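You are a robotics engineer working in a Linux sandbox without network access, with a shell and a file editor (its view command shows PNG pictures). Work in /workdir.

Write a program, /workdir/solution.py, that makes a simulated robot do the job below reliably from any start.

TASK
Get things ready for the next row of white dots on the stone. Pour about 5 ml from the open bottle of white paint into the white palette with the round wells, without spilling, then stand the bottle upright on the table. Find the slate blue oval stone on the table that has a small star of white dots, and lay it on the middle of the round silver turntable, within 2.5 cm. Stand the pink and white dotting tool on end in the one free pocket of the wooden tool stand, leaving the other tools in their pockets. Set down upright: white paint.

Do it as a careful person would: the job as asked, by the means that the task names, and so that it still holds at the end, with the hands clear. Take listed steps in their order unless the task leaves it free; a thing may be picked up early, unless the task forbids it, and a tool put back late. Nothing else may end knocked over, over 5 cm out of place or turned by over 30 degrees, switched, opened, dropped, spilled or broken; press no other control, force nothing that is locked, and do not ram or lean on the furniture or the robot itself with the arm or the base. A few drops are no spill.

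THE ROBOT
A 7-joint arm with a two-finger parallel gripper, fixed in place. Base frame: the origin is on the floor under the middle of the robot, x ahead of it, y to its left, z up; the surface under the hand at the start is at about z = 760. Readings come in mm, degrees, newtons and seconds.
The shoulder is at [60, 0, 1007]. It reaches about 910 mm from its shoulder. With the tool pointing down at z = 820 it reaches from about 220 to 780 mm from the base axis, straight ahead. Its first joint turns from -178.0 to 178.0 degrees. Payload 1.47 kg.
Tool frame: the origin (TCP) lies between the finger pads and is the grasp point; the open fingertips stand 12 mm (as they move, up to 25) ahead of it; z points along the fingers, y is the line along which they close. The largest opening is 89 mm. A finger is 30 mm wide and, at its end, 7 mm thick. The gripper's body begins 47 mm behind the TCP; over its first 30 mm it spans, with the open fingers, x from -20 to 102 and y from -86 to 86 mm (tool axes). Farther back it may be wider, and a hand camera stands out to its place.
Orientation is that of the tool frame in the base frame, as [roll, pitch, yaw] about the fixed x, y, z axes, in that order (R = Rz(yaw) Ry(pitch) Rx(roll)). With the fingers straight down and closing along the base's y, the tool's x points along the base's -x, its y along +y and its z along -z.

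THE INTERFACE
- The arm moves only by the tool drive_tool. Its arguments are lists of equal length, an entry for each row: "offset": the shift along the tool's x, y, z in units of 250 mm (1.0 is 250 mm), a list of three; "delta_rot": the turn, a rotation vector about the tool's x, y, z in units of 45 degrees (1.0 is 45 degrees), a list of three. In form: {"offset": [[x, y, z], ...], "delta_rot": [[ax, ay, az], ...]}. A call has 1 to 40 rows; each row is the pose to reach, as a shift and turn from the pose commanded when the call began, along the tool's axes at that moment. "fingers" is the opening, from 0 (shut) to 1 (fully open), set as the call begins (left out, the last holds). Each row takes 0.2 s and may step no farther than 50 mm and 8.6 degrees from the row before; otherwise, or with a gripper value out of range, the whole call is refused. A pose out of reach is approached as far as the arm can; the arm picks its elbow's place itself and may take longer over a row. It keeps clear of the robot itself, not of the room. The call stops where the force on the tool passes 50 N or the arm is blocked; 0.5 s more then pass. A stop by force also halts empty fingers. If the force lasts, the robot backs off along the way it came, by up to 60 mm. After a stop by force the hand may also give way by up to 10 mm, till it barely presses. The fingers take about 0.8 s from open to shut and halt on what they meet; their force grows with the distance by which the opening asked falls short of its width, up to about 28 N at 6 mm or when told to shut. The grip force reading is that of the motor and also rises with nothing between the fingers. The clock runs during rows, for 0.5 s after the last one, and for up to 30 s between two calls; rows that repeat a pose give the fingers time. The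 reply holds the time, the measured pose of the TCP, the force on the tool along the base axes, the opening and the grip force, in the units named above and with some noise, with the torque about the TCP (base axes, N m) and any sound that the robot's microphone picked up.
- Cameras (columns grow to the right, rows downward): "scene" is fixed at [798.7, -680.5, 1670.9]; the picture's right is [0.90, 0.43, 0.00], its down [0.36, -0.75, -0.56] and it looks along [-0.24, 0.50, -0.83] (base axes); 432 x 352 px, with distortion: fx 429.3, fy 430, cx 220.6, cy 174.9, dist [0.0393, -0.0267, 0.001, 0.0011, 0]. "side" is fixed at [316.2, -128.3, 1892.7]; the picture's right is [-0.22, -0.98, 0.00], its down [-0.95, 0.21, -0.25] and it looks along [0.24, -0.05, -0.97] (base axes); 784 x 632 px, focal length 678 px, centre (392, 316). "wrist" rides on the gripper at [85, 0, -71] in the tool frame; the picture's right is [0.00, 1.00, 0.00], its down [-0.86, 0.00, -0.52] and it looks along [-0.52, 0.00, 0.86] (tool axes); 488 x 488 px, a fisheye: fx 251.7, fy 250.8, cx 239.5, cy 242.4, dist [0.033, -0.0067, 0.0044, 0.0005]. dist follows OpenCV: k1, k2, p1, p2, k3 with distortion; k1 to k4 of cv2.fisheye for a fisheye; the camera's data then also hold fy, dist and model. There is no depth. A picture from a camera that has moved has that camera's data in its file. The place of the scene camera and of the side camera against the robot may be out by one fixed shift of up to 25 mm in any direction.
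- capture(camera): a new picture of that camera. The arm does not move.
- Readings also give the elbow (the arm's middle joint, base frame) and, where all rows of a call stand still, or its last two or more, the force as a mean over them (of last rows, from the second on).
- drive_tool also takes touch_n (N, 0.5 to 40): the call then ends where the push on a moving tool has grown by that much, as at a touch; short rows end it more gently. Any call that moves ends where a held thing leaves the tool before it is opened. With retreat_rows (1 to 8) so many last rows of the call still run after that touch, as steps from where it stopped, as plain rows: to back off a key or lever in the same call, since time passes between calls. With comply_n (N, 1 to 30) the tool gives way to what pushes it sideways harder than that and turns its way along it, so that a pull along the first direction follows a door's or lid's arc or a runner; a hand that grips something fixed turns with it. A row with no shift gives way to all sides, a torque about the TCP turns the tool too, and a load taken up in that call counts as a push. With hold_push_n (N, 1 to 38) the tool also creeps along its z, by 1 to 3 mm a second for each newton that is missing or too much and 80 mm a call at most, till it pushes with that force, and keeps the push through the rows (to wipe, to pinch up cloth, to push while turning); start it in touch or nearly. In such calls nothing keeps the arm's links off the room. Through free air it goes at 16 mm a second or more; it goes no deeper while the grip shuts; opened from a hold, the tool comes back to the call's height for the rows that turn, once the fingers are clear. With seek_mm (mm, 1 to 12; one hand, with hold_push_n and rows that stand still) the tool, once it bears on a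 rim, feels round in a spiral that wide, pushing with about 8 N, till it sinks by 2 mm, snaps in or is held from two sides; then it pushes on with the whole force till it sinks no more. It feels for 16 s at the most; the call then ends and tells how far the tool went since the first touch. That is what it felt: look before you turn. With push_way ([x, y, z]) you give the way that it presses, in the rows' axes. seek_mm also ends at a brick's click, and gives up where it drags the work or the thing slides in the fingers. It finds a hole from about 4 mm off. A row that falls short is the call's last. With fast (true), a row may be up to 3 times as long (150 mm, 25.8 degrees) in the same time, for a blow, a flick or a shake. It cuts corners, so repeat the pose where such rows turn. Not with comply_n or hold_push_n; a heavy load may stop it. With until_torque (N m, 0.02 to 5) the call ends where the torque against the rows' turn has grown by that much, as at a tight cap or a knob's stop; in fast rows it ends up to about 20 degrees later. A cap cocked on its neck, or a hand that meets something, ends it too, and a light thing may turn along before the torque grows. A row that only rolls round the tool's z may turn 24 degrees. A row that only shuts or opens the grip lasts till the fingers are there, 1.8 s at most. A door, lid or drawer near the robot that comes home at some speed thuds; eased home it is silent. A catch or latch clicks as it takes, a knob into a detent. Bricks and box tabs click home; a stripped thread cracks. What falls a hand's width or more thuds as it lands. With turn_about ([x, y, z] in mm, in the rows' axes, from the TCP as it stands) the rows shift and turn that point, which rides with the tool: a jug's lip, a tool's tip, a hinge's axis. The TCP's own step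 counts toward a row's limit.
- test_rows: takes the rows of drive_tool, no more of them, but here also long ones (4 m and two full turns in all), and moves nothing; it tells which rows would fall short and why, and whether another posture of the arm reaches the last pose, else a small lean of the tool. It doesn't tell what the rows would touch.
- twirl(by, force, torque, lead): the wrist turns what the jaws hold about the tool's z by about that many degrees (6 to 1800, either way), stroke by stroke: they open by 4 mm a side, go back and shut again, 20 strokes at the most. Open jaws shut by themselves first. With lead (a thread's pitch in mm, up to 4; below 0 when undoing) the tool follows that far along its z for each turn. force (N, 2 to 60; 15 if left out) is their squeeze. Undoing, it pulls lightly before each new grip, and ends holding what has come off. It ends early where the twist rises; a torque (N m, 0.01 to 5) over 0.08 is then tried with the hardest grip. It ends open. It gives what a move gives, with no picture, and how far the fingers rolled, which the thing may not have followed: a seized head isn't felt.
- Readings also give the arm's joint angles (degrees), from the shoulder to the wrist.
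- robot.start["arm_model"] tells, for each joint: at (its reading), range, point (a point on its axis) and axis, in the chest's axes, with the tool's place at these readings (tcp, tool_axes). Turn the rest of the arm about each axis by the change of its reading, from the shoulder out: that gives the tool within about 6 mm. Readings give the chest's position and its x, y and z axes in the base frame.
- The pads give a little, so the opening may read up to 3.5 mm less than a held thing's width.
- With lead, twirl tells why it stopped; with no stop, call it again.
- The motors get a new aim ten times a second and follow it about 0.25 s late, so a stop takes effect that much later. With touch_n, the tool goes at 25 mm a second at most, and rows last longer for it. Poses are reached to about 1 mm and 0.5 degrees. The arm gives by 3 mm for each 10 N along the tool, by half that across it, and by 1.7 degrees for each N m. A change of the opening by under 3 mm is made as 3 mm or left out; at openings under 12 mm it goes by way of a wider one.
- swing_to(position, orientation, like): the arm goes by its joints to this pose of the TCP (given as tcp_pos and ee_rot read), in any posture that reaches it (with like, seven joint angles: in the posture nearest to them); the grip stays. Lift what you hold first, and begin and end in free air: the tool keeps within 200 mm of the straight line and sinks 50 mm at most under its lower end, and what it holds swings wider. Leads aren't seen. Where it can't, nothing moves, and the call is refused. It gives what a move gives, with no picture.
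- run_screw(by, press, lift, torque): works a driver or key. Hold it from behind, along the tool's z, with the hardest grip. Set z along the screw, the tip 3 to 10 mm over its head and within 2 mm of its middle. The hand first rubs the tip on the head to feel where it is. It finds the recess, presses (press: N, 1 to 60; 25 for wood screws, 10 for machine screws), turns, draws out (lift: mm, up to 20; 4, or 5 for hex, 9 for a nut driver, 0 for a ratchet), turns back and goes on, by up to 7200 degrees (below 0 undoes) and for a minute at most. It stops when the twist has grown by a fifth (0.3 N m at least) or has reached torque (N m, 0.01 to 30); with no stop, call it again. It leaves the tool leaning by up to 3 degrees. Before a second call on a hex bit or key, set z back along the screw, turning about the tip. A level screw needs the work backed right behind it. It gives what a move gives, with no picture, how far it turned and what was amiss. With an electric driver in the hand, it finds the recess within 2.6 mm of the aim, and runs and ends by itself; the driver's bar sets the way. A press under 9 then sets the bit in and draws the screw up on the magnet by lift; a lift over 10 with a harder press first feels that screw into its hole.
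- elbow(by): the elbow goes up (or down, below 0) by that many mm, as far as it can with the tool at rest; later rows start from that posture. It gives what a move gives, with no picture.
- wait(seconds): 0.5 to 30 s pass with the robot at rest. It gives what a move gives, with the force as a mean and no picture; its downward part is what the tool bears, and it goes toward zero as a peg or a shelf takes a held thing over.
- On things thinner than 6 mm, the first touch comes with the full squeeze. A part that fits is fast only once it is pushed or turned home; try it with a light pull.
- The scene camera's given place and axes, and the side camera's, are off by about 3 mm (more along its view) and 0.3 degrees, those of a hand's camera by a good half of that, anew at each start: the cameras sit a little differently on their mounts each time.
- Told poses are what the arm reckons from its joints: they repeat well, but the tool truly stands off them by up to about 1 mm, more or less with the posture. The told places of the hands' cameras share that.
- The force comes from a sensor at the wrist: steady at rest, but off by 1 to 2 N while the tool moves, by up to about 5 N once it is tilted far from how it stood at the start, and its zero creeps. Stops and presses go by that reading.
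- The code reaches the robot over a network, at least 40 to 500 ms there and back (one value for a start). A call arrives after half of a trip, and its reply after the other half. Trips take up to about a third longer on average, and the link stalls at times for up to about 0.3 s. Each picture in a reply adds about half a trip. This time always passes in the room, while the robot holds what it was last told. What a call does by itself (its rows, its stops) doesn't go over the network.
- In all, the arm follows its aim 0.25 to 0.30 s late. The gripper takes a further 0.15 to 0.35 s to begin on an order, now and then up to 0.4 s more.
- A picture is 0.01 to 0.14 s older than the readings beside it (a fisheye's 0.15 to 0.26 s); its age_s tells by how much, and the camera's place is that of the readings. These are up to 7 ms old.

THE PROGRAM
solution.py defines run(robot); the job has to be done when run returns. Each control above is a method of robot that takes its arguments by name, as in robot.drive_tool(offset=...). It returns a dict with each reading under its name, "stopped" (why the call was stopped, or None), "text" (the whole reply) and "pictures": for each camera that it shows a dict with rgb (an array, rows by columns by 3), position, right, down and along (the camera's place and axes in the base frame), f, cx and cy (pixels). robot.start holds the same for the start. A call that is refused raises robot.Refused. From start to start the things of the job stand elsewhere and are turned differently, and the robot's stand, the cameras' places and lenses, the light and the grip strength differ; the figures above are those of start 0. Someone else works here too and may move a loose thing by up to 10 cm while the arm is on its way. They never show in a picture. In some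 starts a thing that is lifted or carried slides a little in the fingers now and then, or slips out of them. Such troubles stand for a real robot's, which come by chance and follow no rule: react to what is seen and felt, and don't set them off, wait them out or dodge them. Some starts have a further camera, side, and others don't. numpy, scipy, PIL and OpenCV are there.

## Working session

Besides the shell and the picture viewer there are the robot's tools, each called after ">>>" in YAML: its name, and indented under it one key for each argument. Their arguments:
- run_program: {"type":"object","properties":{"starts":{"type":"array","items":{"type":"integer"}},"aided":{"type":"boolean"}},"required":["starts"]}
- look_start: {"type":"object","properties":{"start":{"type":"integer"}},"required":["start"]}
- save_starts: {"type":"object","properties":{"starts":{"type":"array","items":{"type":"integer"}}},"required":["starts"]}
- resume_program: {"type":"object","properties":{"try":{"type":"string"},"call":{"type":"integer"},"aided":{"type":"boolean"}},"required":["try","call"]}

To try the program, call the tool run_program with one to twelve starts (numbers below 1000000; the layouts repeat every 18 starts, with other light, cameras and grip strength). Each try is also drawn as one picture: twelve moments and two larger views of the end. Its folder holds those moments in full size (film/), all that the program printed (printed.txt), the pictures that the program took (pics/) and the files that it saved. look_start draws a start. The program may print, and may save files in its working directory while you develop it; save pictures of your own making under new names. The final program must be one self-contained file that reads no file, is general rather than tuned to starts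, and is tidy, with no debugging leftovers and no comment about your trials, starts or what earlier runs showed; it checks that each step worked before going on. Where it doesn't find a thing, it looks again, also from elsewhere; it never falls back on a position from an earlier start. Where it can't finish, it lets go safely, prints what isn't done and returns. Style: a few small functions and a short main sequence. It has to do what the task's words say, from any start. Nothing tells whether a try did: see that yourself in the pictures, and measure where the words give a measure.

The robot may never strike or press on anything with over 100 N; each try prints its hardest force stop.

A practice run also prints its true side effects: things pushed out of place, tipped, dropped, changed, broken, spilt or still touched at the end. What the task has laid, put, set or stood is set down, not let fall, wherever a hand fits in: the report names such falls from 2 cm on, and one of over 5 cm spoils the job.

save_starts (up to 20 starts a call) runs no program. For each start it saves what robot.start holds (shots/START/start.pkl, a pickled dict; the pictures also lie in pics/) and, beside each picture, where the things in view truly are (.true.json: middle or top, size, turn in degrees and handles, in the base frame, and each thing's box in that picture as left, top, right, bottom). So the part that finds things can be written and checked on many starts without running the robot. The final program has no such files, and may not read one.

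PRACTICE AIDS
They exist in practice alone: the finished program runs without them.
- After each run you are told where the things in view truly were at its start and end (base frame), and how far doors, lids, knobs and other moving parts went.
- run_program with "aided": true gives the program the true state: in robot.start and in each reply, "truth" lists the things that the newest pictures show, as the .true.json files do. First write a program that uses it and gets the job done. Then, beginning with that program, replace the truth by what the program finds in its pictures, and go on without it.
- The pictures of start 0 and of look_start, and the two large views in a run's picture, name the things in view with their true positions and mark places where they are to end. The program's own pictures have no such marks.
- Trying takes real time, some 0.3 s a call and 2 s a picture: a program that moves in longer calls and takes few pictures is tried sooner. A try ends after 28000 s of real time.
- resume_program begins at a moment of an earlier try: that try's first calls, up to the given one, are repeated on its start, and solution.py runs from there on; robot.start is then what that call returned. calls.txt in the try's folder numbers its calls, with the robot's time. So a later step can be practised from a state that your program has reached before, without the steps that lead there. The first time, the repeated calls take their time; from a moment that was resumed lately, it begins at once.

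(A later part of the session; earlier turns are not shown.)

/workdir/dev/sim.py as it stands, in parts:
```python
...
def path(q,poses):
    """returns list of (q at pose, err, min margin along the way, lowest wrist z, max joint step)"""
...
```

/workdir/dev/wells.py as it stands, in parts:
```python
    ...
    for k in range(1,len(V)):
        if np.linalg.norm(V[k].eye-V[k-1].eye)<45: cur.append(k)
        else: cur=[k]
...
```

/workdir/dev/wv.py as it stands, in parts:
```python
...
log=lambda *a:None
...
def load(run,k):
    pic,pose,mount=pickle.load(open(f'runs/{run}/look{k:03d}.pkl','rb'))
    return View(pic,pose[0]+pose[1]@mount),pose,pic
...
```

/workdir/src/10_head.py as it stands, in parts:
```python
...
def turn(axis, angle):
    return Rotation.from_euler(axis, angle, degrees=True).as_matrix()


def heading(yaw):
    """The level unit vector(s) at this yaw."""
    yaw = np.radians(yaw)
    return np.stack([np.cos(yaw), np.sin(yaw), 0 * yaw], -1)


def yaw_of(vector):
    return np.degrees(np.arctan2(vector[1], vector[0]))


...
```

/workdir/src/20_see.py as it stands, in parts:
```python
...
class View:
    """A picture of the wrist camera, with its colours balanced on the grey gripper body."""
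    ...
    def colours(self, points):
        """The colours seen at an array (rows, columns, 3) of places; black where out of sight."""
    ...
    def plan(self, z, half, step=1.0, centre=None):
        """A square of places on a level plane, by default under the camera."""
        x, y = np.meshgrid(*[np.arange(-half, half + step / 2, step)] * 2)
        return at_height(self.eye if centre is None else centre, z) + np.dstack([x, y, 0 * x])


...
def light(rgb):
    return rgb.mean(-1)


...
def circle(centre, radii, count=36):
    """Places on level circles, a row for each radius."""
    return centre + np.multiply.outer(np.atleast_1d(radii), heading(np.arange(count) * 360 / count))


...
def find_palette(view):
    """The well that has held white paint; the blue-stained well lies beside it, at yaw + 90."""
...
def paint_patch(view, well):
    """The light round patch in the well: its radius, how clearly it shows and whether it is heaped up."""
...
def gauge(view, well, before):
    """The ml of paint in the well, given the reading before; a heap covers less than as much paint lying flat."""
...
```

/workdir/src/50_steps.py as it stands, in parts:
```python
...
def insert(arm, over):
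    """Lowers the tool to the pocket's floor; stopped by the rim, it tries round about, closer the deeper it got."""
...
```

>>> run_program:
  starts: [1063,1064,1065,1066,1067,1068,1069,1070,1071,1072,1073,1074]

```text
start 1063: the program ran to its end; ended at 282 s after 154 calls; force stops 0; side effects: none; picture: runs/049_start1063/film.png
truly, at the start (base frame, mm): white paint bottle middle [426.0, 222.0, 810.0], turned 106.0 degrees; paint palette middle [799.0, 203.0, 767.0], turned -121.0 degrees; craft table top [670.0, 100.0, 760.0], turned -90.0 degrees; slate blue oval stone middle [568.0, 198.0, 770.0], turned -87.0 degrees; turntable top top [630.0, -170.0, 793.0], turned -90.0 degrees; pink and white dotting tool middle [753.0, 44.0, 766.0], turned 4.0 degrees; free tool stand pocket top [912.0, -8.0, 768.0], turned -90.0 degrees; paint bottle cap middle [460.0, 350.0, 767.0], turned -90.0 degrees
truly, at the end (base frame, mm): white paint bottle middle [425.0, 222.0, 810.0], turned 106.0 degrees; paint palette middle [799.0, 203.0, 767.0], turned -121.0 degrees; craft table top [670.0, 100.0, 760.0], turned -90.0 degrees; slate blue oval stone middle [629.0, -170.0, 802.0], turned -106.0 degrees; turntable top top [630.0, -170.0, 793.0], turned -92.0 degrees; pink and white dotting tool middle [914.0, -10.0, 836.0], turned -40.0 degrees; free tool stand pocket top [912.0, -8.0, 768.0], turned -90.0 degrees; paper towel middle [688.0, 112.0, 760.0], its own corners [[557.0, 260.0, 760.0], [540.0, -19.0, 760.0], [819.0, -37.0, 760.0], [837.0, 243.0, 760.0]], 100% lying open; turntable plate middle [630.0, -170.0, 788.0], turned to -2.2 degrees (shut 0.0, open 360.0); paint bottle cap middle [460.0, 350.0, 767.0], turned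 -90.0 degrees; cotton swab middle [691.0, -85.0, 762.0], turned -100.0 degrees
truly, parts that move: turntable plate turns from 0 (shut) to 360 (open) degrees: -0 at the start, -2.2 to 0.1 on the way, -2.2 at the end; work lamp head turns from -40 (shut) to 40 (open) degrees: -0 at the start, -0 to -0 on the way, -0 at the end

start 1064: the program ran to its end; ended at 323 s after 168 calls; force stops 0; side effects: none; picture: runs/049_start1064/film.png
truly, at the start (base frame, mm): white paint bottle middle [261.0, 107.0, 810.0], turned 114.0 degrees; paint palette middle [711.0, 56.0, 767.0], turned -167.0 degrees; craft table top [620.0, -50.0, 760.0], turned -90.0 degrees; slate blue oval stone middle [511.0, -38.0, 770.0], turned -87.0 degrees; turntable top top [580.0, -320.0, 793.0], turned -90.0 degrees; pink and white dotting tool middle [703.0, -106.0, 766.0], turned 4.0 degrees; free tool stand pocket top [862.0, -158.0, 768.0], turned -90.0 degrees; paint bottle cap middle [410.0, 200.0, 767.0], turned -90.0 degrees; small mixing cup middle [545.0, 295.0, 780.0], turned -90.0 degrees; bare oval cement stone middle [550.0, 410.0, 769.0], turned -102.0 degrees; blue paint pot middle [610.0, 200.0, 774.0], turned -90.0 degrees; wooden stirring stick middle [603.0, 370.0, 761.0], turned -94.0 degrees; pink pot lid middle [650.0, 285.0, 784.0], turned -90.0 degrees; pink paint pot middle [650.0, 285.0, 773.0], turned -90.0 degrees; rough round cement cast middle [555.0, 510.0, 770.0], turned -60.0 degrees; teal pot lid middle [665.0, 360.0, 784.0], turned -90.0 degrees
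truly, at the end (base frame, mm): white paint bottle middle [259.0, 112.0, 810.0], turned 104.0 degrees; paint palette middle [712.0, 56.0, 767.0], turned -167.0 degrees; craft table top [620.0, -50.0, 760.0], turned -90.0 degrees; slate blue oval stone middle [580.0, -319.0, 802.0], turned -121.0 degrees; turntable top top [580.0, -320.0, 793.0], turned -90.0 degrees; pink and white dotting tool middle [864.0, -160.0, 836.0], turned -45.0 degrees; free tool stand pocket top [862.0, -158.0, 768.0], turned -90.0 degrees; paint bottle cap middle [410.0, 200.0, 767.0], turned -90.0 degrees; blue paint pot middle [610.0, 200.0, 774.0], turned -90.0 degrees; paper towel middle [638.0, -38.0, 760.0], its own corners [[507.0, 110.0, 760.0], [489.0, -169.0, 760.0], [769.0, -187.0, 760.0], [787.0, 93.0, 760.0]], 100% lying open; small mixing cup middle [545.0, 295.0, 780.0], turned -90.0 degrees; work lamp head middle [860.0, -3.0, 1171.0], turned to -0.0 degrees (shut -40.0, open 40.0); paint bottle cap middle [750.0, 240.0, 856.0], turned -105.0 degrees; pink pot lid middle [650.0, 285.0, 784.0], turned -90.0 degrees; pink paint pot middle [650.0, 285.0, 773.0], turned -90.0 degrees
truly, parts that move: work lamp head turns from -40 (shut) to 40 (open) degrees: -0 at the start, -0 to -0 on the way, -0 at the end; turntable plate turns from 0 (shut) to 360 (open) degrees: -0 at the start, -0.1 to -0 on the way, -0.1 at the end

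start 1065: the program ran to its end; ended at 277 s after 133 calls; force stops 0; side effects: none; picture: runs/049_start1065/film.png
truly, at the start (base frame, mm): white paint bottle middle [285.0, 415.0, 810.0], turned -149.0 degrees; paint palette middle [731.0, 325.0, 767.0], turned -131.0 degrees; craft table top [620.0, 200.0, 760.0], turned -90.0 degrees; slate blue oval stone middle [530.0, 88.0, 770.0], turned -87.0 degrees; turntable top top [580.0, -70.0, 793.0], turned -90.0 degrees; pink and white dotting tool middle [703.0, 144.0, 766.0], turned 4.0 degrees; free tool stand pocket top [862.0, 92.0, 768.0], turned -90.0 degrees; paint bottle cap middle [410.0, 450.0, 767.0], turned -90.0 degrees; blue paint pot middle [610.0, 450.0, 774.0], turned -90.0 degrees; small mixing cup middle [545.0, 545.0, 780.0], turned -90.0 degrees; paper towel middle [638.0, 212.0, 760.0], its own corners [[507.0, 360.0, 760.0], [490.0, 81.0, 760.0], [769.0, 63.0, 760.0], [787.0, 343.0, 760.0]], 100% lying open; pink pot lid middle [650.0, 535.0, 784.0], turned -90.0 degrees
truly, at the end (base frame, mm): white paint bottle middle [284.0, 416.0, 810.0], turned -149.0 degrees; paint palette middle [731.0, 325.0, 767.0], turned -131.0 degrees; craft table top [620.0, 200.0, 760.0], turned -90.0 degrees; slate blue oval stone middle [580.0, -69.0, 802.0], turned -97.0 degrees; turntable top top [580.0, -70.0, 793.0], turned -90.0 degrees; pink and white dotting tool middle [864.0, 91.0, 836.0], turned -15.0 degrees; free tool stand pocket top [862.0, 92.0, 768.0], turned -90.0 degrees; turntable plate middle [580.0, -70.0, 788.0], turned to 0.2 degrees (shut 0.0, open 360.0); cotton swab middle [641.0, 15.0, 762.0], turned -100.0 degrees; cotton swab middle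 [663.0, 15.0, 762.0], turned -93.0 degrees; paper towel middle [638.0, 212.0, 760.0], its own corners [[507.0, 361.0, 760.0], [489.0, 81.0, 760.0], [769.0, 63.0, 760.0], [787.0, 343.0, 760.0]], 100% lying open; cotton swab middle [685.0, 15.0, 762.0], turned -86.0 degrees; rinsing water cup middle [750.0, -35.0, 798.0], turned -90.0 degrees; work lamp head middle [860.0, 247.0, 1171.0], turned to -0.0 degrees (shut -40.0, open 40.0)
truly, parts that move: turntable plate turns from 0 (shut) to 360 (open) degrees: -0 at the start, -0 to 0.3 on the way, 0.2 at the end; work lamp head turns from -40 (shut) to 40 (open) degrees: -0 at the start, -0 to -0 on the way, -0 at the end

start 1066: the program ran to its end; ended at 461 s after 287 calls; force stops 0; side effects: none; picture: runs/049_start1066/film.png
truly, at the start (base frame, mm): white paint bottle middle [335.0, 228.0, 810.0], turned -78.0 degrees; paint palette middle [725.0, 61.0, 767.0], turned 84.0 degrees; craft table top [620.0, -50.0, 760.0], turned -90.0 degrees; slate blue oval stone middle [531.0, -38.0, 770.0], turned -87.0 degrees; turntable top top [580.0, -320.0, 793.0], turned -90.0 degrees; pink and white dotting tool middle [703.0, -106.0, 766.0], turned 4.0 degrees; free tool stand pocket top [862.0, -158.0, 768.0], turned -90.0 degrees; turntable plate middle [580.0, -320.0, 788.0], turned to -0.0 degrees (shut 0.0, open 360.0); painting turntable middle [580.0, -320.0, 770.0], turned -90.0 degrees
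truly, at the end (base frame, mm): white paint bottle middle [321.0, 248.0, 810.0], turned -78.0 degrees; paint palette middle [725.0, 61.0, 767.0], turned 84.0 degrees; craft table top [620.0, -50.0, 760.0], turned -90.0 degrees; slate blue oval stone middle [580.0, -320.0, 802.0], turned -120.0 degrees; turntable top top [580.0, -320.0, 793.0], turned -90.0 degrees; pink and white dotting tool middle [863.0, -160.0, 836.0], turned -45.0 degrees; free tool stand pocket top [862.0, -158.0, 768.0], turned -90.0 degrees; paint bottle cap middle [410.0, 200.0, 767.0], turned -90.0 degrees; blue paint pot middle [610.0, 200.0, 774.0], turned -90.0 degrees; paper towel middle [638.0, -38.0, 760.0], its own corners [[507.0, 110.0, 760.0], [489.0, -169.0, 760.0], [769.0, -187.0, 760.0], [787.0, 93.0, 760.0]], 100% lying open; small mixing cup middle [545.0, 295.0, 780.0], turned -90.0 degrees; paint bottle cap middle [750.0, 240.0, 856.0], turned -105.0 degrees; work lamp head middle [860.0, -3.0, 1171.0], turned to -0.0 degrees (shut -40.0, open 40.0); pink pot lid middle [650.0, 285.0, 784.0], turned -90.0 degrees; pink paint pot middle [650.0, 285.0, 773.0], turned -90.0 degrees
truly, parts that move: turntable plate turns from 0 (shut) to 360 (open) degrees: -0 at the start, -0.5 to -0 on the way, -0.5 at the end; work lamp head turns from -40 (shut) to 40 (open) degrees: -0 at the start, -0 to -0 on the way, -0 at the end
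Step broken off: the bottle has slid in the fingers.
Step broken off: the bottle has slid in the fingers.

start 1067: the program ran to its end; ended at 266 s after 151 calls; force stops 0; side effects: none; picture: runs/049_start1067/film.png
truly, at the start (base frame, mm): white paint bottle middle [368.0, 210.0, 810.0], turned 5.0 degrees; paint palette middle [563.0, 359.0, 766.0], turned -176.0 degrees; craft table top [670.0, 200.0, 760.0], turned -90.0 degrees; slate blue oval stone middle [710.0, 342.0, 770.0], turned -87.0 degrees; turntable top top [630.0, -70.0, 793.0], turned -90.0 degrees; pink and white dotting tool middle [753.0, 144.0, 766.0], turned 4.0 degrees; free tool stand pocket top [912.0, 92.0, 768.0], turned -90.0 degrees; turntable plate middle [630.0, -70.0, 788.0], turned to -0.0 degrees (shut 0.0, open 360.0); painting turntable middle [630.0, -70.0, 770.0], turned -90.0 degrees; cotton swab middle [691.0, 15.0, 762.0], turned -100.0 degrees; cotton swab middle [713.0, 15.0, 762.0], turned -93.0 degrees; black round stone middle [600.0, -230.0, 770.0], turned -82.0 degrees; cotton swab middle [735.0, 15.0, 762.0], turned -86.0 degrees; paper towel middle [688.0, 212.0, 760.0], its own corners [[557.0, 360.0, 760.0], [540.0, 81.0, 760.0], [819.0, 63.0, 760.0], [837.0, 343.0, 760.0]], 100% lying open; rinsing water cup middle [800.0, -35.0, 798.0], turned -90.0 degrees; teal oval stone middle [595.0, -330.0, 769.0], turned -10.0 degrees
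truly, at the end (base frame, mm): white paint bottle middle [369.0, 208.0, 810.0], turned 5.0 degrees; paint palette middle [563.0, 359.0, 766.0], turned -176.0 degrees; craft table top [670.0, 200.0, 760.0], turned -90.0 degrees; slate blue oval stone middle [630.0, -70.0, 802.0], turned -97.0 degrees; turntable top top [630.0, -70.0, 793.0], turned -89.0 degrees; pink and white dotting tool middle [910.0, 94.0, 836.0], turned 126.0 degrees; free tool stand pocket top [912.0, 92.0, 768.0], turned -90.0 degrees; turntable plate middle [630.0, -70.0, 788.0], turned to 1.3 degrees (shut 0.0, open 360.0); painting turntable middle [630.0, -70.0, 770.0], turned -90.0 degrees; cotton swab middle [691.0, 15.0, 762.0], turned -100.0 degrees; cotton swab middle [713.0, 15.0, 762.0], turned -93.0 degrees; paper towel middle [688.0, 212.0, 760.0], its own corners [[557.0, 361.0, 760.0], [539.0, 81.0, 760.0], [819.0, 63.0, 760.0], [836.0, 343.0, 760.0]], 100% lying open; cotton swab middle [735.0, 15.0, 762.0], turned -86.0 degrees
truly, parts that move: turntable plate turns from 0 (shut) to 360 (open) degrees: -0 at the start, -0.6 to 1.3 on the way, 1.3 at the end

start 1068: the program ran to its end; ended at 236 s after 124 calls; force stops 0; side effects: none; picture: runs/049_start1068/film.png
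truly, at the start (base frame, mm): white paint bottle middle [238.0, 85.0, 810.0], turned 101.0 degrees; paint palette middle [752.0, 202.0, 767.0], turned -69.0 degrees; craft table top [620.0, 100.0, 760.0], turned -90.0 degrees; slate blue oval stone middle [517.0, 194.0, 770.0], turned -87.0 degrees; turntable top top [580.0, -170.0, 793.0], turned -90.0 degrees; pink and white dotting tool middle [703.0, 44.0, 766.0], turned 4.0 degrees; free tool stand pocket top [862.0, -8.0, 768.0], turned -90.0 degrees; paint bottle cap middle [410.0, 350.0, 767.0], turned -90.0 degrees; small mixing cup middle [545.0, 445.0, 780.0], turned -90.0 degrees; blue paint pot middle [610.0, 350.0, 774.0], turned -90.0 degrees; pink pot lid middle [650.0, 435.0, 784.0], turned -90.0 degrees; bare oval cement stone middle [550.0, 560.0, 769.0], turned -102.0 degrees; pink paint pot middle [650.0, 435.0, 773.0], turned -90.0 degrees; wooden stirring stick middle [603.0, 520.0, 761.0], turned -94.0 degrees; paper towel middle [638.0, 112.0, 760.0], its own corners [[507.0, 260.0, 760.0], [489.0, -19.0, 760.0], [769.0, -37.0, 760.0], [787.0, 243.0, 760.0]], 100% lying open
truly, at the end (base frame, mm): white paint bottle middle [239.0, 86.0, 810.0], turned 100.0 degrees; paint palette middle [752.0, 202.0, 767.0], turned -69.0 degrees; craft table top [620.0, 100.0, 760.0], turned -90.0 degrees; slate blue oval stone middle [580.0, -170.0, 802.0], turned -108.0 degrees; turntable top top [580.0, -170.0, 793.0], turned -90.0 degrees; pink and white dotting tool middle [864.0, -11.0, 836.0], turned -45.0 degrees; free tool stand pocket top [862.0, -8.0, 768.0], turned -90.0 degrees; paper towel middle [638.0, 112.0, 760.0], its own corners [[507.0, 261.0, 760.0], [489.0, -18.0, 760.0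], [768.0, -37.0, 760.0], [787.0, 243.0, 760.0]], 100% lying open; turntable plate middle [580.0, -170.0, 788.0], turned to 0.1 degrees (shut 0.0, open 360.0); cotton swab middle [641.0, -85.0, 762.0], turned -100.0 degrees; work lamp head middle [860.0, 147.0, 1171.0], turned to -0.0 degrees (shut -40.0, open 40.0); cotton swab middle [663.0, -85.0, 762.0], turned -93.0 degrees; paint bottle cap middle [410.0, 350.0, 767.0], turned -90.0 degrees; cotton swab middle [685.0, -85.0, 762.0], turned -86.0 degrees
truly, parts that move: turntable plate turns from 0 (shut) to 360 (open) degrees: -0 at the start, -0 to 0.1 on the way, 0.1 at the end; work lamp head turns from -40 (shut) to 40 (open) degrees: -0 at the start, -0 to -0 on the way, -0 at the end

start 1069: the program ran to its end; ended at 250 s after 122 calls; force stops 0; side effects: none; picture: runs/049_start1069/film.png
truly, at the start (base frame, mm): white paint bottle middle [434.0, 166.0, 810.0], turned 71.0 degrees; paint palette middle [618.0, 272.0, 767.0], turned 49.0 degrees; craft table top [620.0, 150.0, 760.0], turned -90.0 degrees; slate blue oval stone middle [766.0, 263.0, 770.0], turned -87.0 degrees; turntable top top [580.0, -120.0, 793.0], turned -90.0 degrees; pink and white dotting tool middle [703.0, 94.0, 766.0], turned 4.0 degrees; free tool stand pocket top [862.0, 42.0, 768.0], turned -90.0 degrees; turntable plate middle [580.0, -120.0, 788.0], turned to -0.0 degrees (shut 0.0, open 360.0); black round stone middle [550.0, -280.0, 770.0], turned -82.0 degrees; painting turntable middle [580.0, -120.0, 770.0], turned -90.0 degrees; teal oval stone middle [545.0, -380.0, 769.0], turned -10.0 degrees; varnish brush middle [625.0, -350.0, 765.0], turned 91.0 degrees;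 cotton swab middle [641.0, -35.0, 762.0], turned -100.0 degrees; cotton swab middle [663.0, -35.0, 762.0], turned -93.0 degrees; right table drawer middle [419.0, -230.0, 659.0], slid to 0.0 (shut 0.0, open 320.0); cotton swab middle [685.0, -35.0, 762.0], turned -86.0 degrees
truly, at the end (base frame, mm): white paint bottle middle [434.0, 166.0, 810.0], turned 71.0 degrees; paint palette middle [618.0, 272.0, 767.0], turned 49.0 degrees; craft table top [620.0, 150.0, 760.0], turned -90.0 degrees; slate blue oval stone middle [585.0, -122.0, 802.0], turned -108.0 degrees; turntable top top [580.0, -120.0, 793.0], turned -90.0 degrees; pink and white dotting tool middle [865.0, 39.0, 836.0], turned -48.0 degrees; free tool stand pocket top [862.0, 42.0, 768.0], turned -90.0 degrees; turntable plate middle [580.0, -120.0, 788.0], turned to -0.4 degrees (shut 0.0, open 360.0); paper towel middle [638.0, 162.0, 760.0], its own corners [[507.0, 310.0, 760.0], [490.0, 31.0, 760.0], [769.0, 13.0, 760.0], [787.0, 293.0, 760.0]], 100% lying open; cotton swab middle [641.0, -35.0, 762.0], turned -100.0 degrees; painting turntable middle [580.0, -120.0, 770.0], turned -90.0 degrees; cotton swab middle [663.0, -35.0, 762.0], turned -93.0 degrees; cotton swab middle [685.0, -35.0, 762.0], turned -86.0 degrees; work lamp head middle [860.0, 197.0, 1171.0], turned to -0.0 degrees (shut -40.0, open 40.0)
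truly, parts that move: turntable plate turns from 0 (shut) to 360 (open) degrees: -0 at the start, -0.5 to -0 on the way, -0.4 at the end; right table drawer slides from 0 (shut) to 320 (open) mm: 0 at the start, 0 to 0 on the way, 0 at the end; work lamp head turns from -40 (shut) to 40 (open) degrees: -0 at the start, -0 to -0 on the way, -0 at the end; dial turns from 0 (shut) to 355 (open) degrees: 0 at the start, 0 to 0 on the way, 0 at the end

start 1070: the program ran to its end; ended at 248 s after 149 calls; force stops 0; side effects: none; picture: runs/049_start1070/film.png
truly, at the start (base frame, mm): white paint bottle middle [431.0, 351.0, 810.0], turned -100.0 degrees; paint palette middle [724.0, 189.0, 767.0], turned 112.0 degrees; craft table top [620.0, 150.0, 760.0], turned -90.0 degrees; slate blue oval stone middle [527.0, 163.0, 770.0], turned -87.0 degrees; turntable top top [580.0, -120.0, 793.0], turned -90.0 degrees; pink and white dotting tool middle [703.0, 94.0, 766.0], turned 4.0 degrees; free tool stand pocket top [862.0, 42.0, 768.0], turned -90.0 degrees; paint bottle cap middle [410.0, 400.0, 767.0], turned -90.0 degrees; paper towel middle [638.0, 162.0, 760.0], its own corners [[507.0, 310.0, 760.0], [489.0, 31.0, 760.0], [769.0, 13.0, 760.0], [787.0, 293.0, 760.0]], 100% lying open; blue paint pot middle [610.0, 400.0, 774.0], turned -90.0 degrees; small mixing cup middle [545.0, 495.0, 780.0], turned -90.0 degrees; pink pot lid middle [650.0, 485.0, 784.0], turned -90.0 degrees; paint bottle cap middle [750.0, 440.0, 856.0], turned -105.0 degrees; pink paint pot middle [650.0, 485.0, 773.0], turned -90.0 degrees; cotton swab middle [641.0, -35.0, 762.0], turned -100.0 degrees
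truly, at the end (base frame, mm): white paint bottle middle [432.0, 352.0, 810.0], turned -99.0 degrees; paint palette middle [724.0, 189.0, 767.0], turned 112.0 degrees; craft table top [620.0, 150.0, 760.0], turned -90.0 degrees; slate blue oval stone middle [581.0, -120.0, 802.0], turned -102.0 degrees; turntable top top [580.0, -120.0, 793.0], turned -90.0 degrees; pink and white dotting tool middle [864.0, 40.0, 836.0], turned -42.0 degrees; free tool stand pocket top [862.0, 42.0, 768.0], turned -90.0 degrees; turntable plate middle [580.0, -120.0, 788.0], turned to 0.2 degrees (shut 0.0, open 360.0); paper towel middle [638.0, 162.0, 760.0], its own corners [[507.0, 311.0, 760.0], [489.0, 32.0, 760.0], [768.0, 13.0, 760.0], [787.0, 293.0, 760.0]], 100% lying open; cotton swab middle [641.0, -35.0, 762.0], turned -100.0 degrees; painting turntable middle [580.0, -120.0, 770.0], turned -90.0 degrees; cotton swab middle [663.0, -35.0, 762.0], turned -93.0 degrees; cotton swab middle [685.0, -35.0, 762.0], turned -86.0 degrees; work lamp head middle [860.0, 197.0, 1171.0], turned to -0.0 degrees (shut -40.0, open 40.0)
truly, parts that move: turntable plate turns from 0 (shut) to 360 (open) degrees: -0 at the start, -0 to 0.3 on the way, 0.2 at the end; work lamp head turns from -40 (shut) to 40 (open) degrees: -0 at the start, -0 to -0 on the way, -0 at the end

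start 1071: the program ran to its end; ended at 288 s after 155 calls; force stops 0; side effects: none; picture: runs/049_start1071/film.png
truly, at the start (base frame, mm): white paint bottle middle [461.0, 548.0, 810.0], turned 165.0 degrees; paint palette middle [542.0, 266.0, 767.0], turned -103.0 degrees; craft table top [620.0, 250.0, 760.0], turned -90.0 degrees; slate blue oval stone middle [521.0, 402.0, 769.0], turned -87.0 degrees; turntable top top [580.0, -20.0, 793.0], turned -90.0 degrees; pink and white dotting tool middle [703.0, 194.0, 766.0], turned 4.0 degrees; free tool stand pocket top [862.0, 142.0, 768.0], turned -90.0 degrees; paper towel middle [638.0, 262.0, 760.0], its own corners [[507.0, 411.0, 760.0], [489.0, 131.0, 760.0], [769.0, 113.0, 760.0], [787.0, 393.0, 760.0]], 100% lying open; paint bottle cap middle [410.0, 500.0, 767.0], turned -90.0 degrees; turntable plate middle [580.0, -20.0, 788.0], turned to -0.0 degrees (shut 0.0, open 360.0); cotton swab middle [641.0, 65.0, 762.0], turned -100.0 degrees; painting turntable middle [580.0, -20.0, 770.0], turned -90.0 degrees; cotton swab middle [663.0, 65.0, 762.0], turned -93.0 degrees; cotton swab middle [685.0, 65.0, 762.0], turned -86.0 degrees
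truly, at the end (base frame, mm): white paint bottle middle [461.0, 550.0, 810.0], turned 165.0 degrees; paint palette middle [542.0, 266.0, 767.0], turned -103.0 degrees; craft table top [620.0, 250.0, 760.0], turned -90.0 degrees; slate blue oval stone middle [581.0, -19.0, 802.0], turned -91.0 degrees; turntable top top [580.0, -20.0, 793.0], turned -90.0 degrees; pink and white dotting tool middle [864.0, 142.0, 836.0], turned -5.0 degrees; free tool stand pocket top [862.0, 142.0, 768.0], turned -90.0 degrees; turntable plate middle [580.0, -20.0, 788.0], turned to -0.0 degrees (shut 0.0, open 360.0); painting turntable middle [580.0, -20.0, 770.0], turned -90.0 degrees; cotton swab middle [641.0, 65.0, 762.0], turned -100.0 degrees; cotton swab middle [663.0, 65.0, 762.0], turned -93.0 degrees; cotton swab middle [685.0, 65.0, 762.0], turned -86.0 degrees; black round stone middle [550.0, -180.0, 770.0], turned -82.0 degrees; rinsing water cup middle [750.0, 15.0, 798.0], turned -90.0 degrees; paper towel middle [638.0, 262.0, 760.0], its own corners [[507.0, 410.0, 760.0], [490.0, 131.0, 760.0], [769.0, 114.0, 760.0], [786.0, 393.0, 760.0]], 100% lying open
truly, parts that move: turntable plate turns from 0 (shut) to 360 (open) degrees: -0 at the start, -0.2 to -0 on the way, -0 at the end

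start 1072: the program ran to its end; ended at 236 s after 117 calls; force stops 0; side effects: none; picture: runs/049_start1072/film.png
truly, at the start (base frame, mm): white paint bottle middle [362.0, 393.0, 810.0], turned -125.0 degrees; paint palette middle [553.0, 381.0, 767.0], turned 21.0 degrees; craft table top [620.0, 250.0, 760.0], turned -90.0 degrees; slate blue oval stone middle [553.0, 149.0, 770.0], turned -87.0 degrees; turntable top top [580.0, -20.0, 793.0], turned -90.0 degrees; pink and white dotting tool middle [703.0, 194.0, 766.0], turned 4.0 degrees; free tool stand pocket top [862.0, 142.0, 768.0], turned -90.0 degrees; paper towel middle [638.0, 262.0, 760.0], its own corners [[507.0, 410.0, 760.0], [490.0, 131.0, 760.0], [769.0, 113.0, 760.0], [787.0, 393.0, 760.0]], 100% lying open; paint bottle cap middle [410.0, 500.0, 767.0], turned -90.0 degrees; cotton swab middle [641.0, 65.0, 762.0], turned -100.0 degrees; blue paint pot middle [610.0, 500.0, 774.0], turned -90.0 degrees; cotton swab middle [663.0, 65.0, 762.0], turned -93.0 degrees; turntable plate middle [580.0, -20.0, 788.0], turned to -0.0 degrees (shut 0.0, open 360.0); cotton swab middle [685.0, 65.0, 762.0], turned -86.0 degrees; painting turntable middle [580.0, -20.0, 770.0], turned -90.0 degrees; small mixing cup middle [545.0, 595.0, 780.0], turned -90.0 degrees
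truly, at the end (base frame, mm): white paint bottle middle [362.0, 395.0, 810.0], turned -125.0 degrees; paint palette middle [554.0, 379.0, 767.0], turned 20.0 degrees; craft table top [620.0, 250.0, 760.0], turned -90.0 degrees; slate blue oval stone middle [581.0, -20.0, 802.0], turned -91.0 degrees; turntable top top [580.0, -20.0, 793.0], turned -90.0 degrees; pink and white dotting tool middle [864.0, 140.0, 836.0], turned -43.0 degrees; free tool stand pocket top [862.0, 142.0, 768.0], turned -90.0 degrees; turntable plate middle [580.0, -20.0, 788.0], turned to -0.3 degrees (shut 0.0, open 360.0); cotton swab middle [641.0, 65.0, 762.0], turned -100.0 degrees; cotton swab middle [663.0, 65.0, 762.0], turned -93.0 degrees; cotton swab middle [685.0, 65.0, 762.0], turned -86.0 degrees; black round stone middle [550.0, -180.0, 770.0], turned -82.0 degrees; rinsing water cup middle [750.0, 15.0, 798.0], turned -90.0 degrees; paper towel middle [638.0, 260.0, 760.0], its own corners [[508.0, 409.0, 760.0], [489.0, 129.0, 760.0], [769.0, 111.0, 760.0], [787.0, 390.0, 760.0]], 100% lying open
truly, parts that move: turntable plate turns from 0 (shut) to 360 (open) degrees: -0 at the start, -0.3 to 1.2 on the way, -0.3 at the end

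start 1073: the program ran to its end; ended at 240 s after 138 calls; force stops 0; side effects: none; picture: runs/049_start1073/film.png
truly, at the start (base frame, mm): white paint bottle middle [428.0, 313.0, 810.0], turned -76.0 degrees; paint palette middle [576.0, 287.0, 767.0], turned -101.0 degrees; craft table top [620.0, 200.0, 760.0], turned -90.0 degrees; slate blue oval stone middle [780.0, 261.0, 769.0], turned -87.0 degrees; turntable top top [580.0, -70.0, 793.0], turned -90.0 degrees; pink and white dotting tool middle [703.0, 144.0, 766.0], turned 4.0 degrees; free tool stand pocket top [862.0, 92.0, 768.0], turned -90.0 degrees; turntable plate middle [580.0, -70.0, 788.0], turned to -0.0 degrees (shut 0.0, open 360.0); cotton swab middle [641.0, 15.0, 762.0], turned -100.0 degrees; cotton swab middle [663.0, 15.0, 762.0], turned -93.0 degrees; cotton swab middle [685.0, 15.0, 762.0], turned -86.0 degrees; paper towel middle [638.0, 212.0, 760.0], its own corners [[507.0, 360.0, 760.0], [490.0, 81.0, 760.0], [769.0, 63.0, 760.0], [787.0, 343.0, 760.0]], 100% lying open; black round stone middle [550.0, -230.0, 770.0], turned -82.0 degrees; rinsing water cup middle [750.0, -35.0, 798.0], turned -90.0 degrees
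truly, at the end (base frame, mm): white paint bottle middle [427.0, 315.0, 810.0], turned -67.0 degrees; paint palette middle [576.0, 287.0, 767.0], turned -101.0 degrees; craft table top [620.0, 200.0, 760.0], turned -90.0 degrees; slate blue oval stone middle [581.0, -70.0, 802.0], turned -97.0 degrees; turntable top top [580.0, -70.0, 793.0], turned -90.0 degrees; pink and white dotting tool middle [864.0, 92.0, 836.0], turned 5.0 degrees; free tool stand pocket top [862.0, 92.0, 768.0], turned -90.0 degrees; turntable plate middle [580.0, -70.0, 788.0], turned to 0.3 degrees (shut 0.0, open 360.0); cotton swab middle [641.0, 15.0, 762.0], turned -100.0 degrees; cotton swab middle [663.0, 15.0, 762.0], turned -93.0 degrees; paper towel middle [638.0, 212.0, 760.0], its own corners [[507.0, 360.0, 760.0], [489.0, 81.0, 760.0], [769.0, 63.0, 760.0], [787.0, 342.0, 760.0]], 100% lying open; cotton swab middle [685.0, 15.0, 762.0], turned -86.0 degrees; rinsing water cup middle [750.0, -35.0, 798.0], turned -90.0 degrees; work lamp head middle [860.0, 247.0, 1171.0], turned to -0.0 degrees (shut -40.0, open 40.0)
truly, parts that move: turntable plate turns from 0 (shut) to 360 (open) degrees: -0 at the start, -0 to 0.4 on the way, 0.3 at the end; work lamp head turns from -40 (shut) to 40 (open) degrees: -0 at the start, -0 to -0 on the way, -0 at the end

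start 1074: the program ran to its end; ended at 233 s after 134 calls; force stops 0; side effects: none; picture: runs/049_start1074/film.png
truly, at the start (base frame, mm): white paint bottle middle [292.0, 279.0, 810.0], turned 158.0 degrees; paint palette middle [670.0, 258.0, 767.0], turned -58.0 degrees; craft table top [620.0, 150.0, 760.0], turned -90.0 degrees; slate blue oval stone middle [511.0, 77.0, 770.0], turned -87.0 degrees; turntable top top [580.0, -120.0, 793.0], turned -90.0 degrees; pink and white dotting tool middle [703.0, 94.0, 766.0], turned 4.0 degrees; free tool stand pocket top [862.0, 42.0, 768.0], turned -90.0 degrees; black round stone middle [550.0, -280.0, 770.0], turned -82.0 degrees; turntable plate middle [580.0, -120.0, 788.0], turned to -0.0 degrees (shut 0.0, open 360.0); teal oval stone middle [545.0, -380.0, 769.0], turned -10.0 degrees; varnish brush middle [625.0, -350.0, 765.0], turned 91.0 degrees; cotton swab middle [641.0, -35.0, 762.0], turned -100.0 degrees; cotton swab middle [663.0, -35.0, 762.0], turned -93.0 degrees; right table drawer middle [419.0, -230.0, 659.0], slid to 0.0 (shut 0.0, open 320.0); cotton swab middle [685.0, -35.0, 762.0], turned -86.0 degrees; rinsing water cup middle [750.0, -85.0, 798.0], turned -90.0 degrees
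truly, at the end (base frame, mm): white paint bottle middle [292.0, 278.0, 810.0], turned 157.0 degrees; paint palette middle [670.0, 258.0, 767.0], turned -58.0 degrees; craft table top [620.0, 150.0, 760.0], turned -90.0 degrees; slate blue oval stone middle [580.0, -121.0, 802.0], turned -104.0 degrees; turntable top top [580.0, -120.0, 793.0], turned -90.0 degrees; pink and white dotting tool middle [864.0, 40.0, 836.0], turned -34.0 degrees; free tool stand pocket top [863.0, 42.0, 768.0], turned -90.0 degrees; turntable plate middle [580.0, -120.0, 788.0], turned to 0.4 degrees (shut 0.0, open 360.0); paper towel middle [638.0, 162.0, 760.0], its own corners [[507.0, 310.0, 760.0], [489.0, 31.0, 760.0], [769.0, 13.0, 760.0], [787.0, 293.0, 760.0]], 100% lying open; cotton swab middle [641.0, -35.0, 762.0], turned -100.0 degrees; cotton swab middle [663.0, -35.0, 762.0], turned -93.0 degrees; cotton swab middle [685.0, -35.0, 762.0], turned -86.0 degrees; work lamp head middle [860.0, 197.0, 1171.0], turned to -0.0 degrees (shut -40.0, open 40.0)
truly, parts that move: turntable plate turns from 0 (shut) to 360 (open) degrees: -0 at the start, -0 to 0.5 on the way, 0.4 at the end; right table drawer slides from 0 (shut) to 320 (open) mm: 0 at the start, 0 to 0 on the way, 0 at the end; work lamp head turns from -40 (shut) to 40 (open) degrees: -0 at the start, -0 to -0 on the way, -0 at the end; left table drawer slides from 0 (shut) to 320 (open) mm: 0 at the start, 0 to 0 on the way, 0 at the end
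```

```bash
cd /workdir; cp solution.py dev/final_049.py; sed -i 's/<45: cur.append/<62: cur.append/' dev/wells.py; python dev/wells.py 049
```

```text
runs/049_start1063 31 [1.0, 1.7, 1.9, 2.3, 3.2, 3.3, 3.5, 2.6]
runs/049_start1064 42 [0.0, 0.0, 1.2, 2.1, 2.5, 3.7, 6.0, 5.1]
runs/049_start1065 25 [2.0, 2.4, 2.6, 2.9, 3.7, 4.8, 5.8, 7.0]
runs/049_start1066 42 [0.0, 0.0, 0.0, 0.0, 0.0, 0.0, 0.0, 0.5]
runs/049_start1067 31 [0.4, 2.1, 3.3, 3.2, 4.5, 4.5, 5.5, 6.8]
runs/049_start1068 20 [1.2, 2.1, 2.5, 2.9, 4.0, 4.3, 4.8, 6.8]
runs/049_start1069 19 [0.8, 1.1, 1.9, 2.5, 2.9, 3.5, 4.5, 4.5]
runs/049_start1070 33 [1.9, 2.3, 2.9, 3.3, 3.7, 4.0, 5.0, 4.7]
runs/049_start1071 32 [1.7, 2.3, 2.4, 2.9, 3.7, 3.7, 4.3, 4.5]
runs/049_start1072 16 [0.0, 0.0, 0.0, 0.0, 6.5, 5.0, 5.0, 5.0]
runs/049_start1073 27 [1.1, 1.8, 2.1, 2.5, 3.2, 4.3, 4.5, 5.0]
runs/049_start1074 25 [1.9, 2.4, 2.5, 2.7, 4.0, 4.0, 5.5, 4.7]
```

View /workdir/v/m.png

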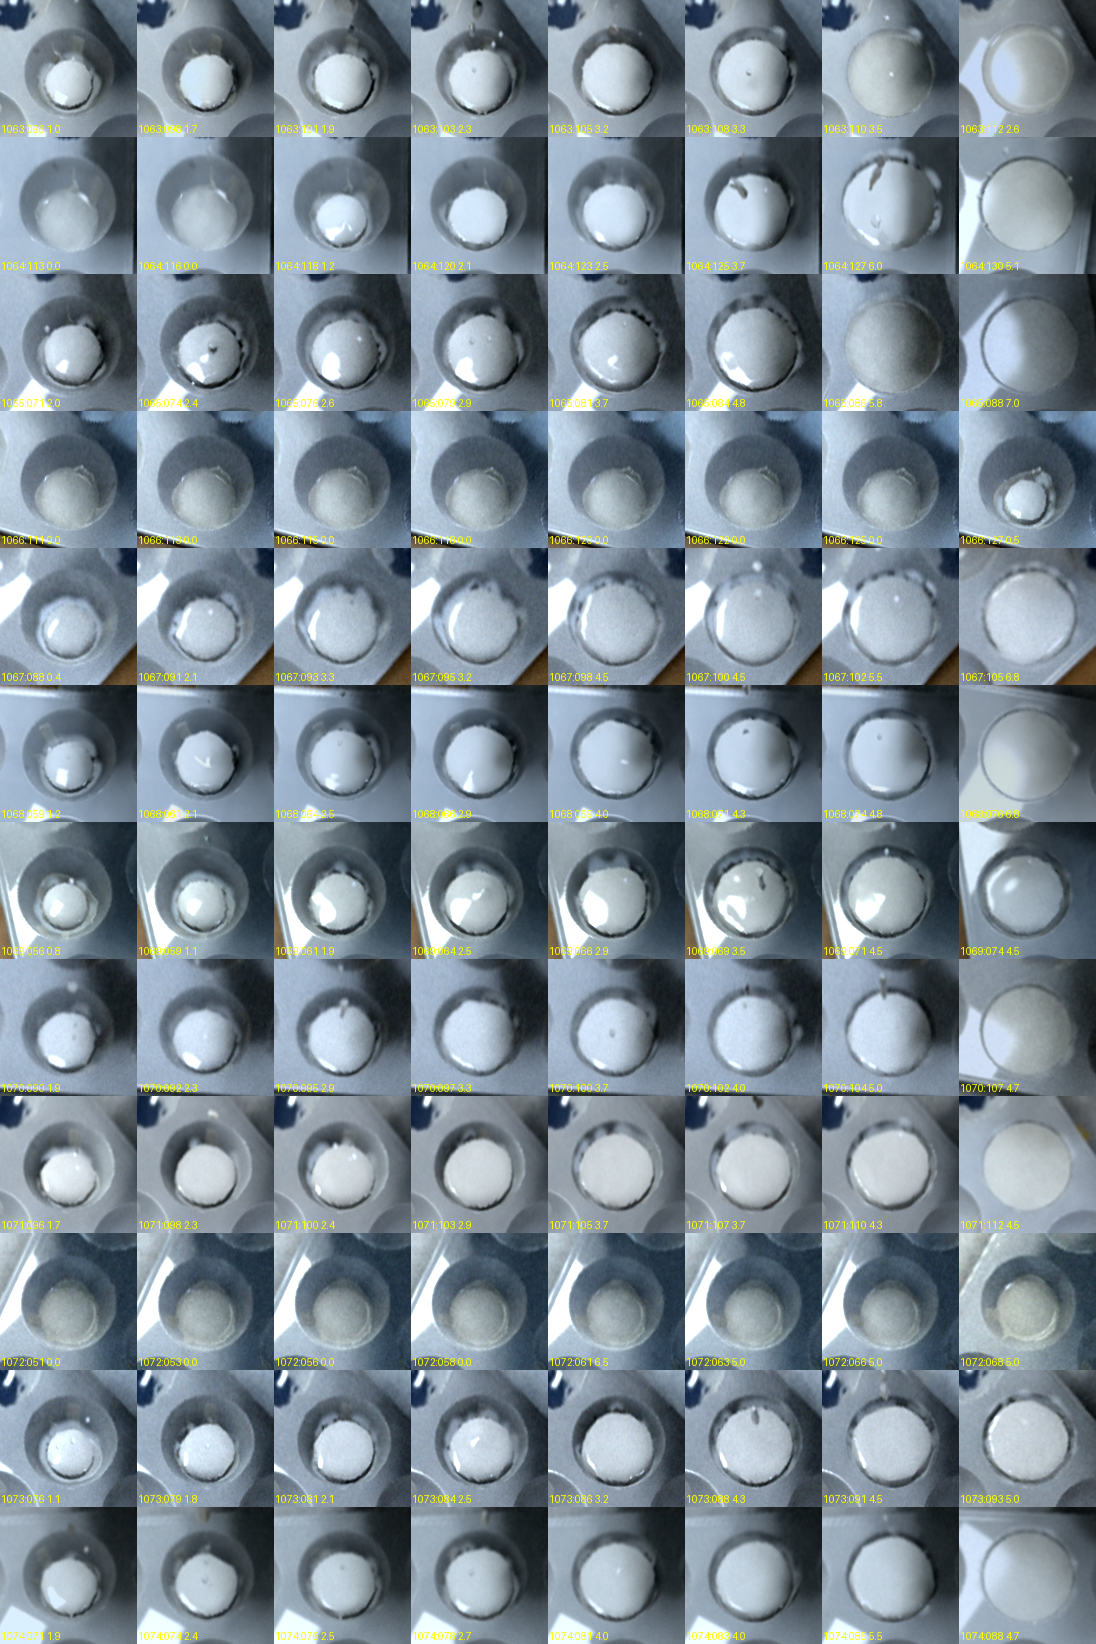

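View /workdir/runs/049_start1066/film.png

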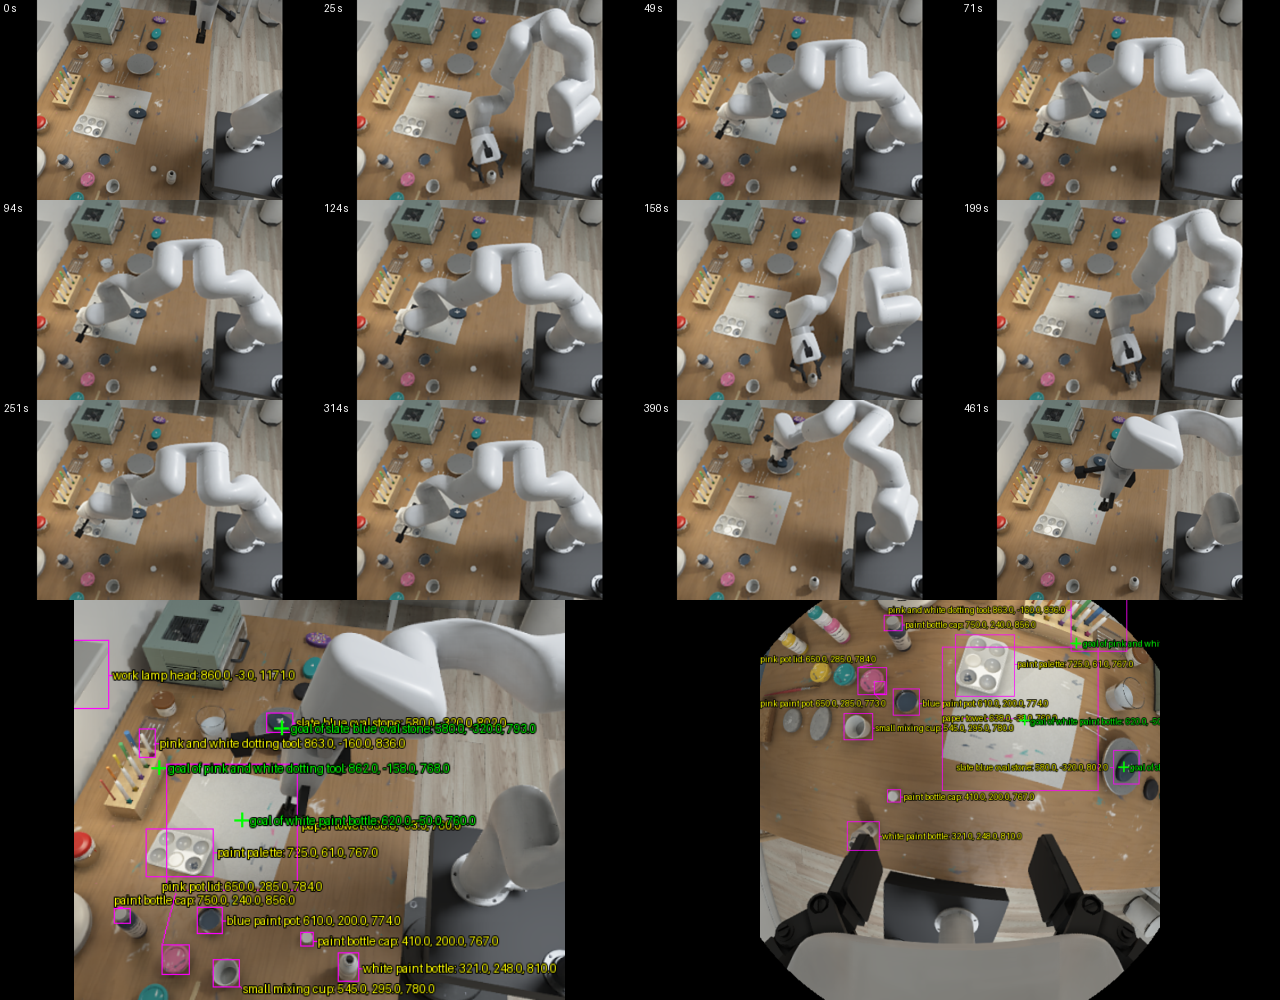

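```bash
cd /workdir; cat > dev/gdata.py <<'EOF'
# gdata.py : all pour sequences as (name, [(view, well)...]) -> v/seq.pkl holds the edge scores
import sys,glob,json,os; sys.path.insert(0,'dev')
from wv import *
from pours import info
from multiprocessing import Pool
def loadp(f):
    p=json.load(open(f[:-4]+'.json')); p['rgb']=np.array(Image.open(f).convert('RGB')); return View(p,np.array(p['position'],float))
def seqs(d):
    fs=sorted(glob.glob(d+'/pics/*_wrist.png')); V=[loadp(f) for f in fs]
    groups=[[0]]
    for k in range(1,len(V)):
        if np.linalg.norm(V[k].eye-V[k-1].eye)<62: groups[-1].append(k)
        else: groups.append([k])
    out=[]
    for g in groups:
        if len(g)<7: continue
        well=None
        for k in range(g[0]-1,max(g[0]-5,0),-1):
            w=next(find_palette(V[k]),None)
            if w and (well is None or k==g[0]-2): well=w.at
        if well is None: continue
        S=[]
        for k in g:
            v=V[k]; v.rgb=v.rgb.astype(np.float16); S.append((os.path.basename(fs[k])[:3],v))
        out.append((d[5:8]+'_'+d[14:],well,S))
    return out
if __name__=='__main__':
    ds=[d for p in sys.argv[1:] for d in sorted(glob.glob('runs/'+p+'*'))]
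    os.makedirs('/tmp/seq',exist_ok=True)
    for d in ds:
        for j,s in enumerate(seqs(d)): pickle.dump(s,open(f'/tmp/seq/{s[0]}_{j}.pkl','wb'))
EOF
nproc; df -h /tmp | tail -1; time python dev/gdata.py 035 041 042 043 044 045 046 049; ls /tmp/seq | wc -l; du -sh /tmp/seq
```

```text
2
/dev/vda        252G  7.9G   74G  10% /
75
2.9G	/tmp/seq
real	3m33.092s
user	2m54.315s
sys	0m19.560s
```

```bash
cd /workdir; cat > dev/gscore.py <<'EOF'
import sys,glob,os; sys.path.insert(0,'dev')
from wv import *
def rect(v,c,half=26,step=0.5):
    far=yaw_of(c-v.eye); x,y=np.meshgrid(*[np.arange(-half,half,step)]*2)
    return v.colours(c+np.dstack([-y,-x,0*x])@turn('z',far).T)
out={}
for f in sorted(glob.glob('/tmp/seq/*.pkl')):
    name,well,S=pickle.load(open(f,'rb')); R=[]
    for k,view in S:
        view.rgb=view.rgb.astype(np.float32)
        far, radii = heading(yaw_of(well - view.eye)), np.arange(5, 22, 0.25)
        rings = circle(view.plan(well[2], 5.25, 0.75, well - 1.5 * far).reshape(-1, 1, 1, 3), radii)
        level = np.log(light(view.colours(rings.reshape(-1, 36, 3))) + 10).reshape(rings.shape[:3])
        edges = np.tanh((level[:, 1:-10] - level[:, 7:-4]) / 0.1).mean(2)
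        r,c,h=paint_patch(view,well)
        try: g=gauge(view,well,0)
        except Failed: g=-1
        R.append(dict(k=k,edges=edges.astype('f2'),r=r,c=c,h=h,g=g,im=rect(view,well).astype('f2'),eye=view.eye))
    out[os.path.basename(f)[:-4]]=R
pickle.dump(out,open('/tmp/scores.pkl','wb'))
EOF
time python dev/gscore.py; python - <<'EOF'
import pickle,numpy as np
D=pickle.load(open('/tmp/scores.pkl','rb')); radii=np.arange(5,22,.25)[4:4+57]
for n in [x for x in D if '1072' in x or '1036' in x or '1063' in x or '1066' in x]:
    print(n)
    print(' '.join(f"[{r['k']} g{r['g']:.1f} s{r['edges'][:,radii<14.6].max():.2f} L{r['edges'][:,radii>=14.6].max():.2f}]" for r in D[n]))
EOF
```

```text
Still running in the background as job /tmp/bash_jobs.1000/ede1fcb72162 (pid 10838).
```

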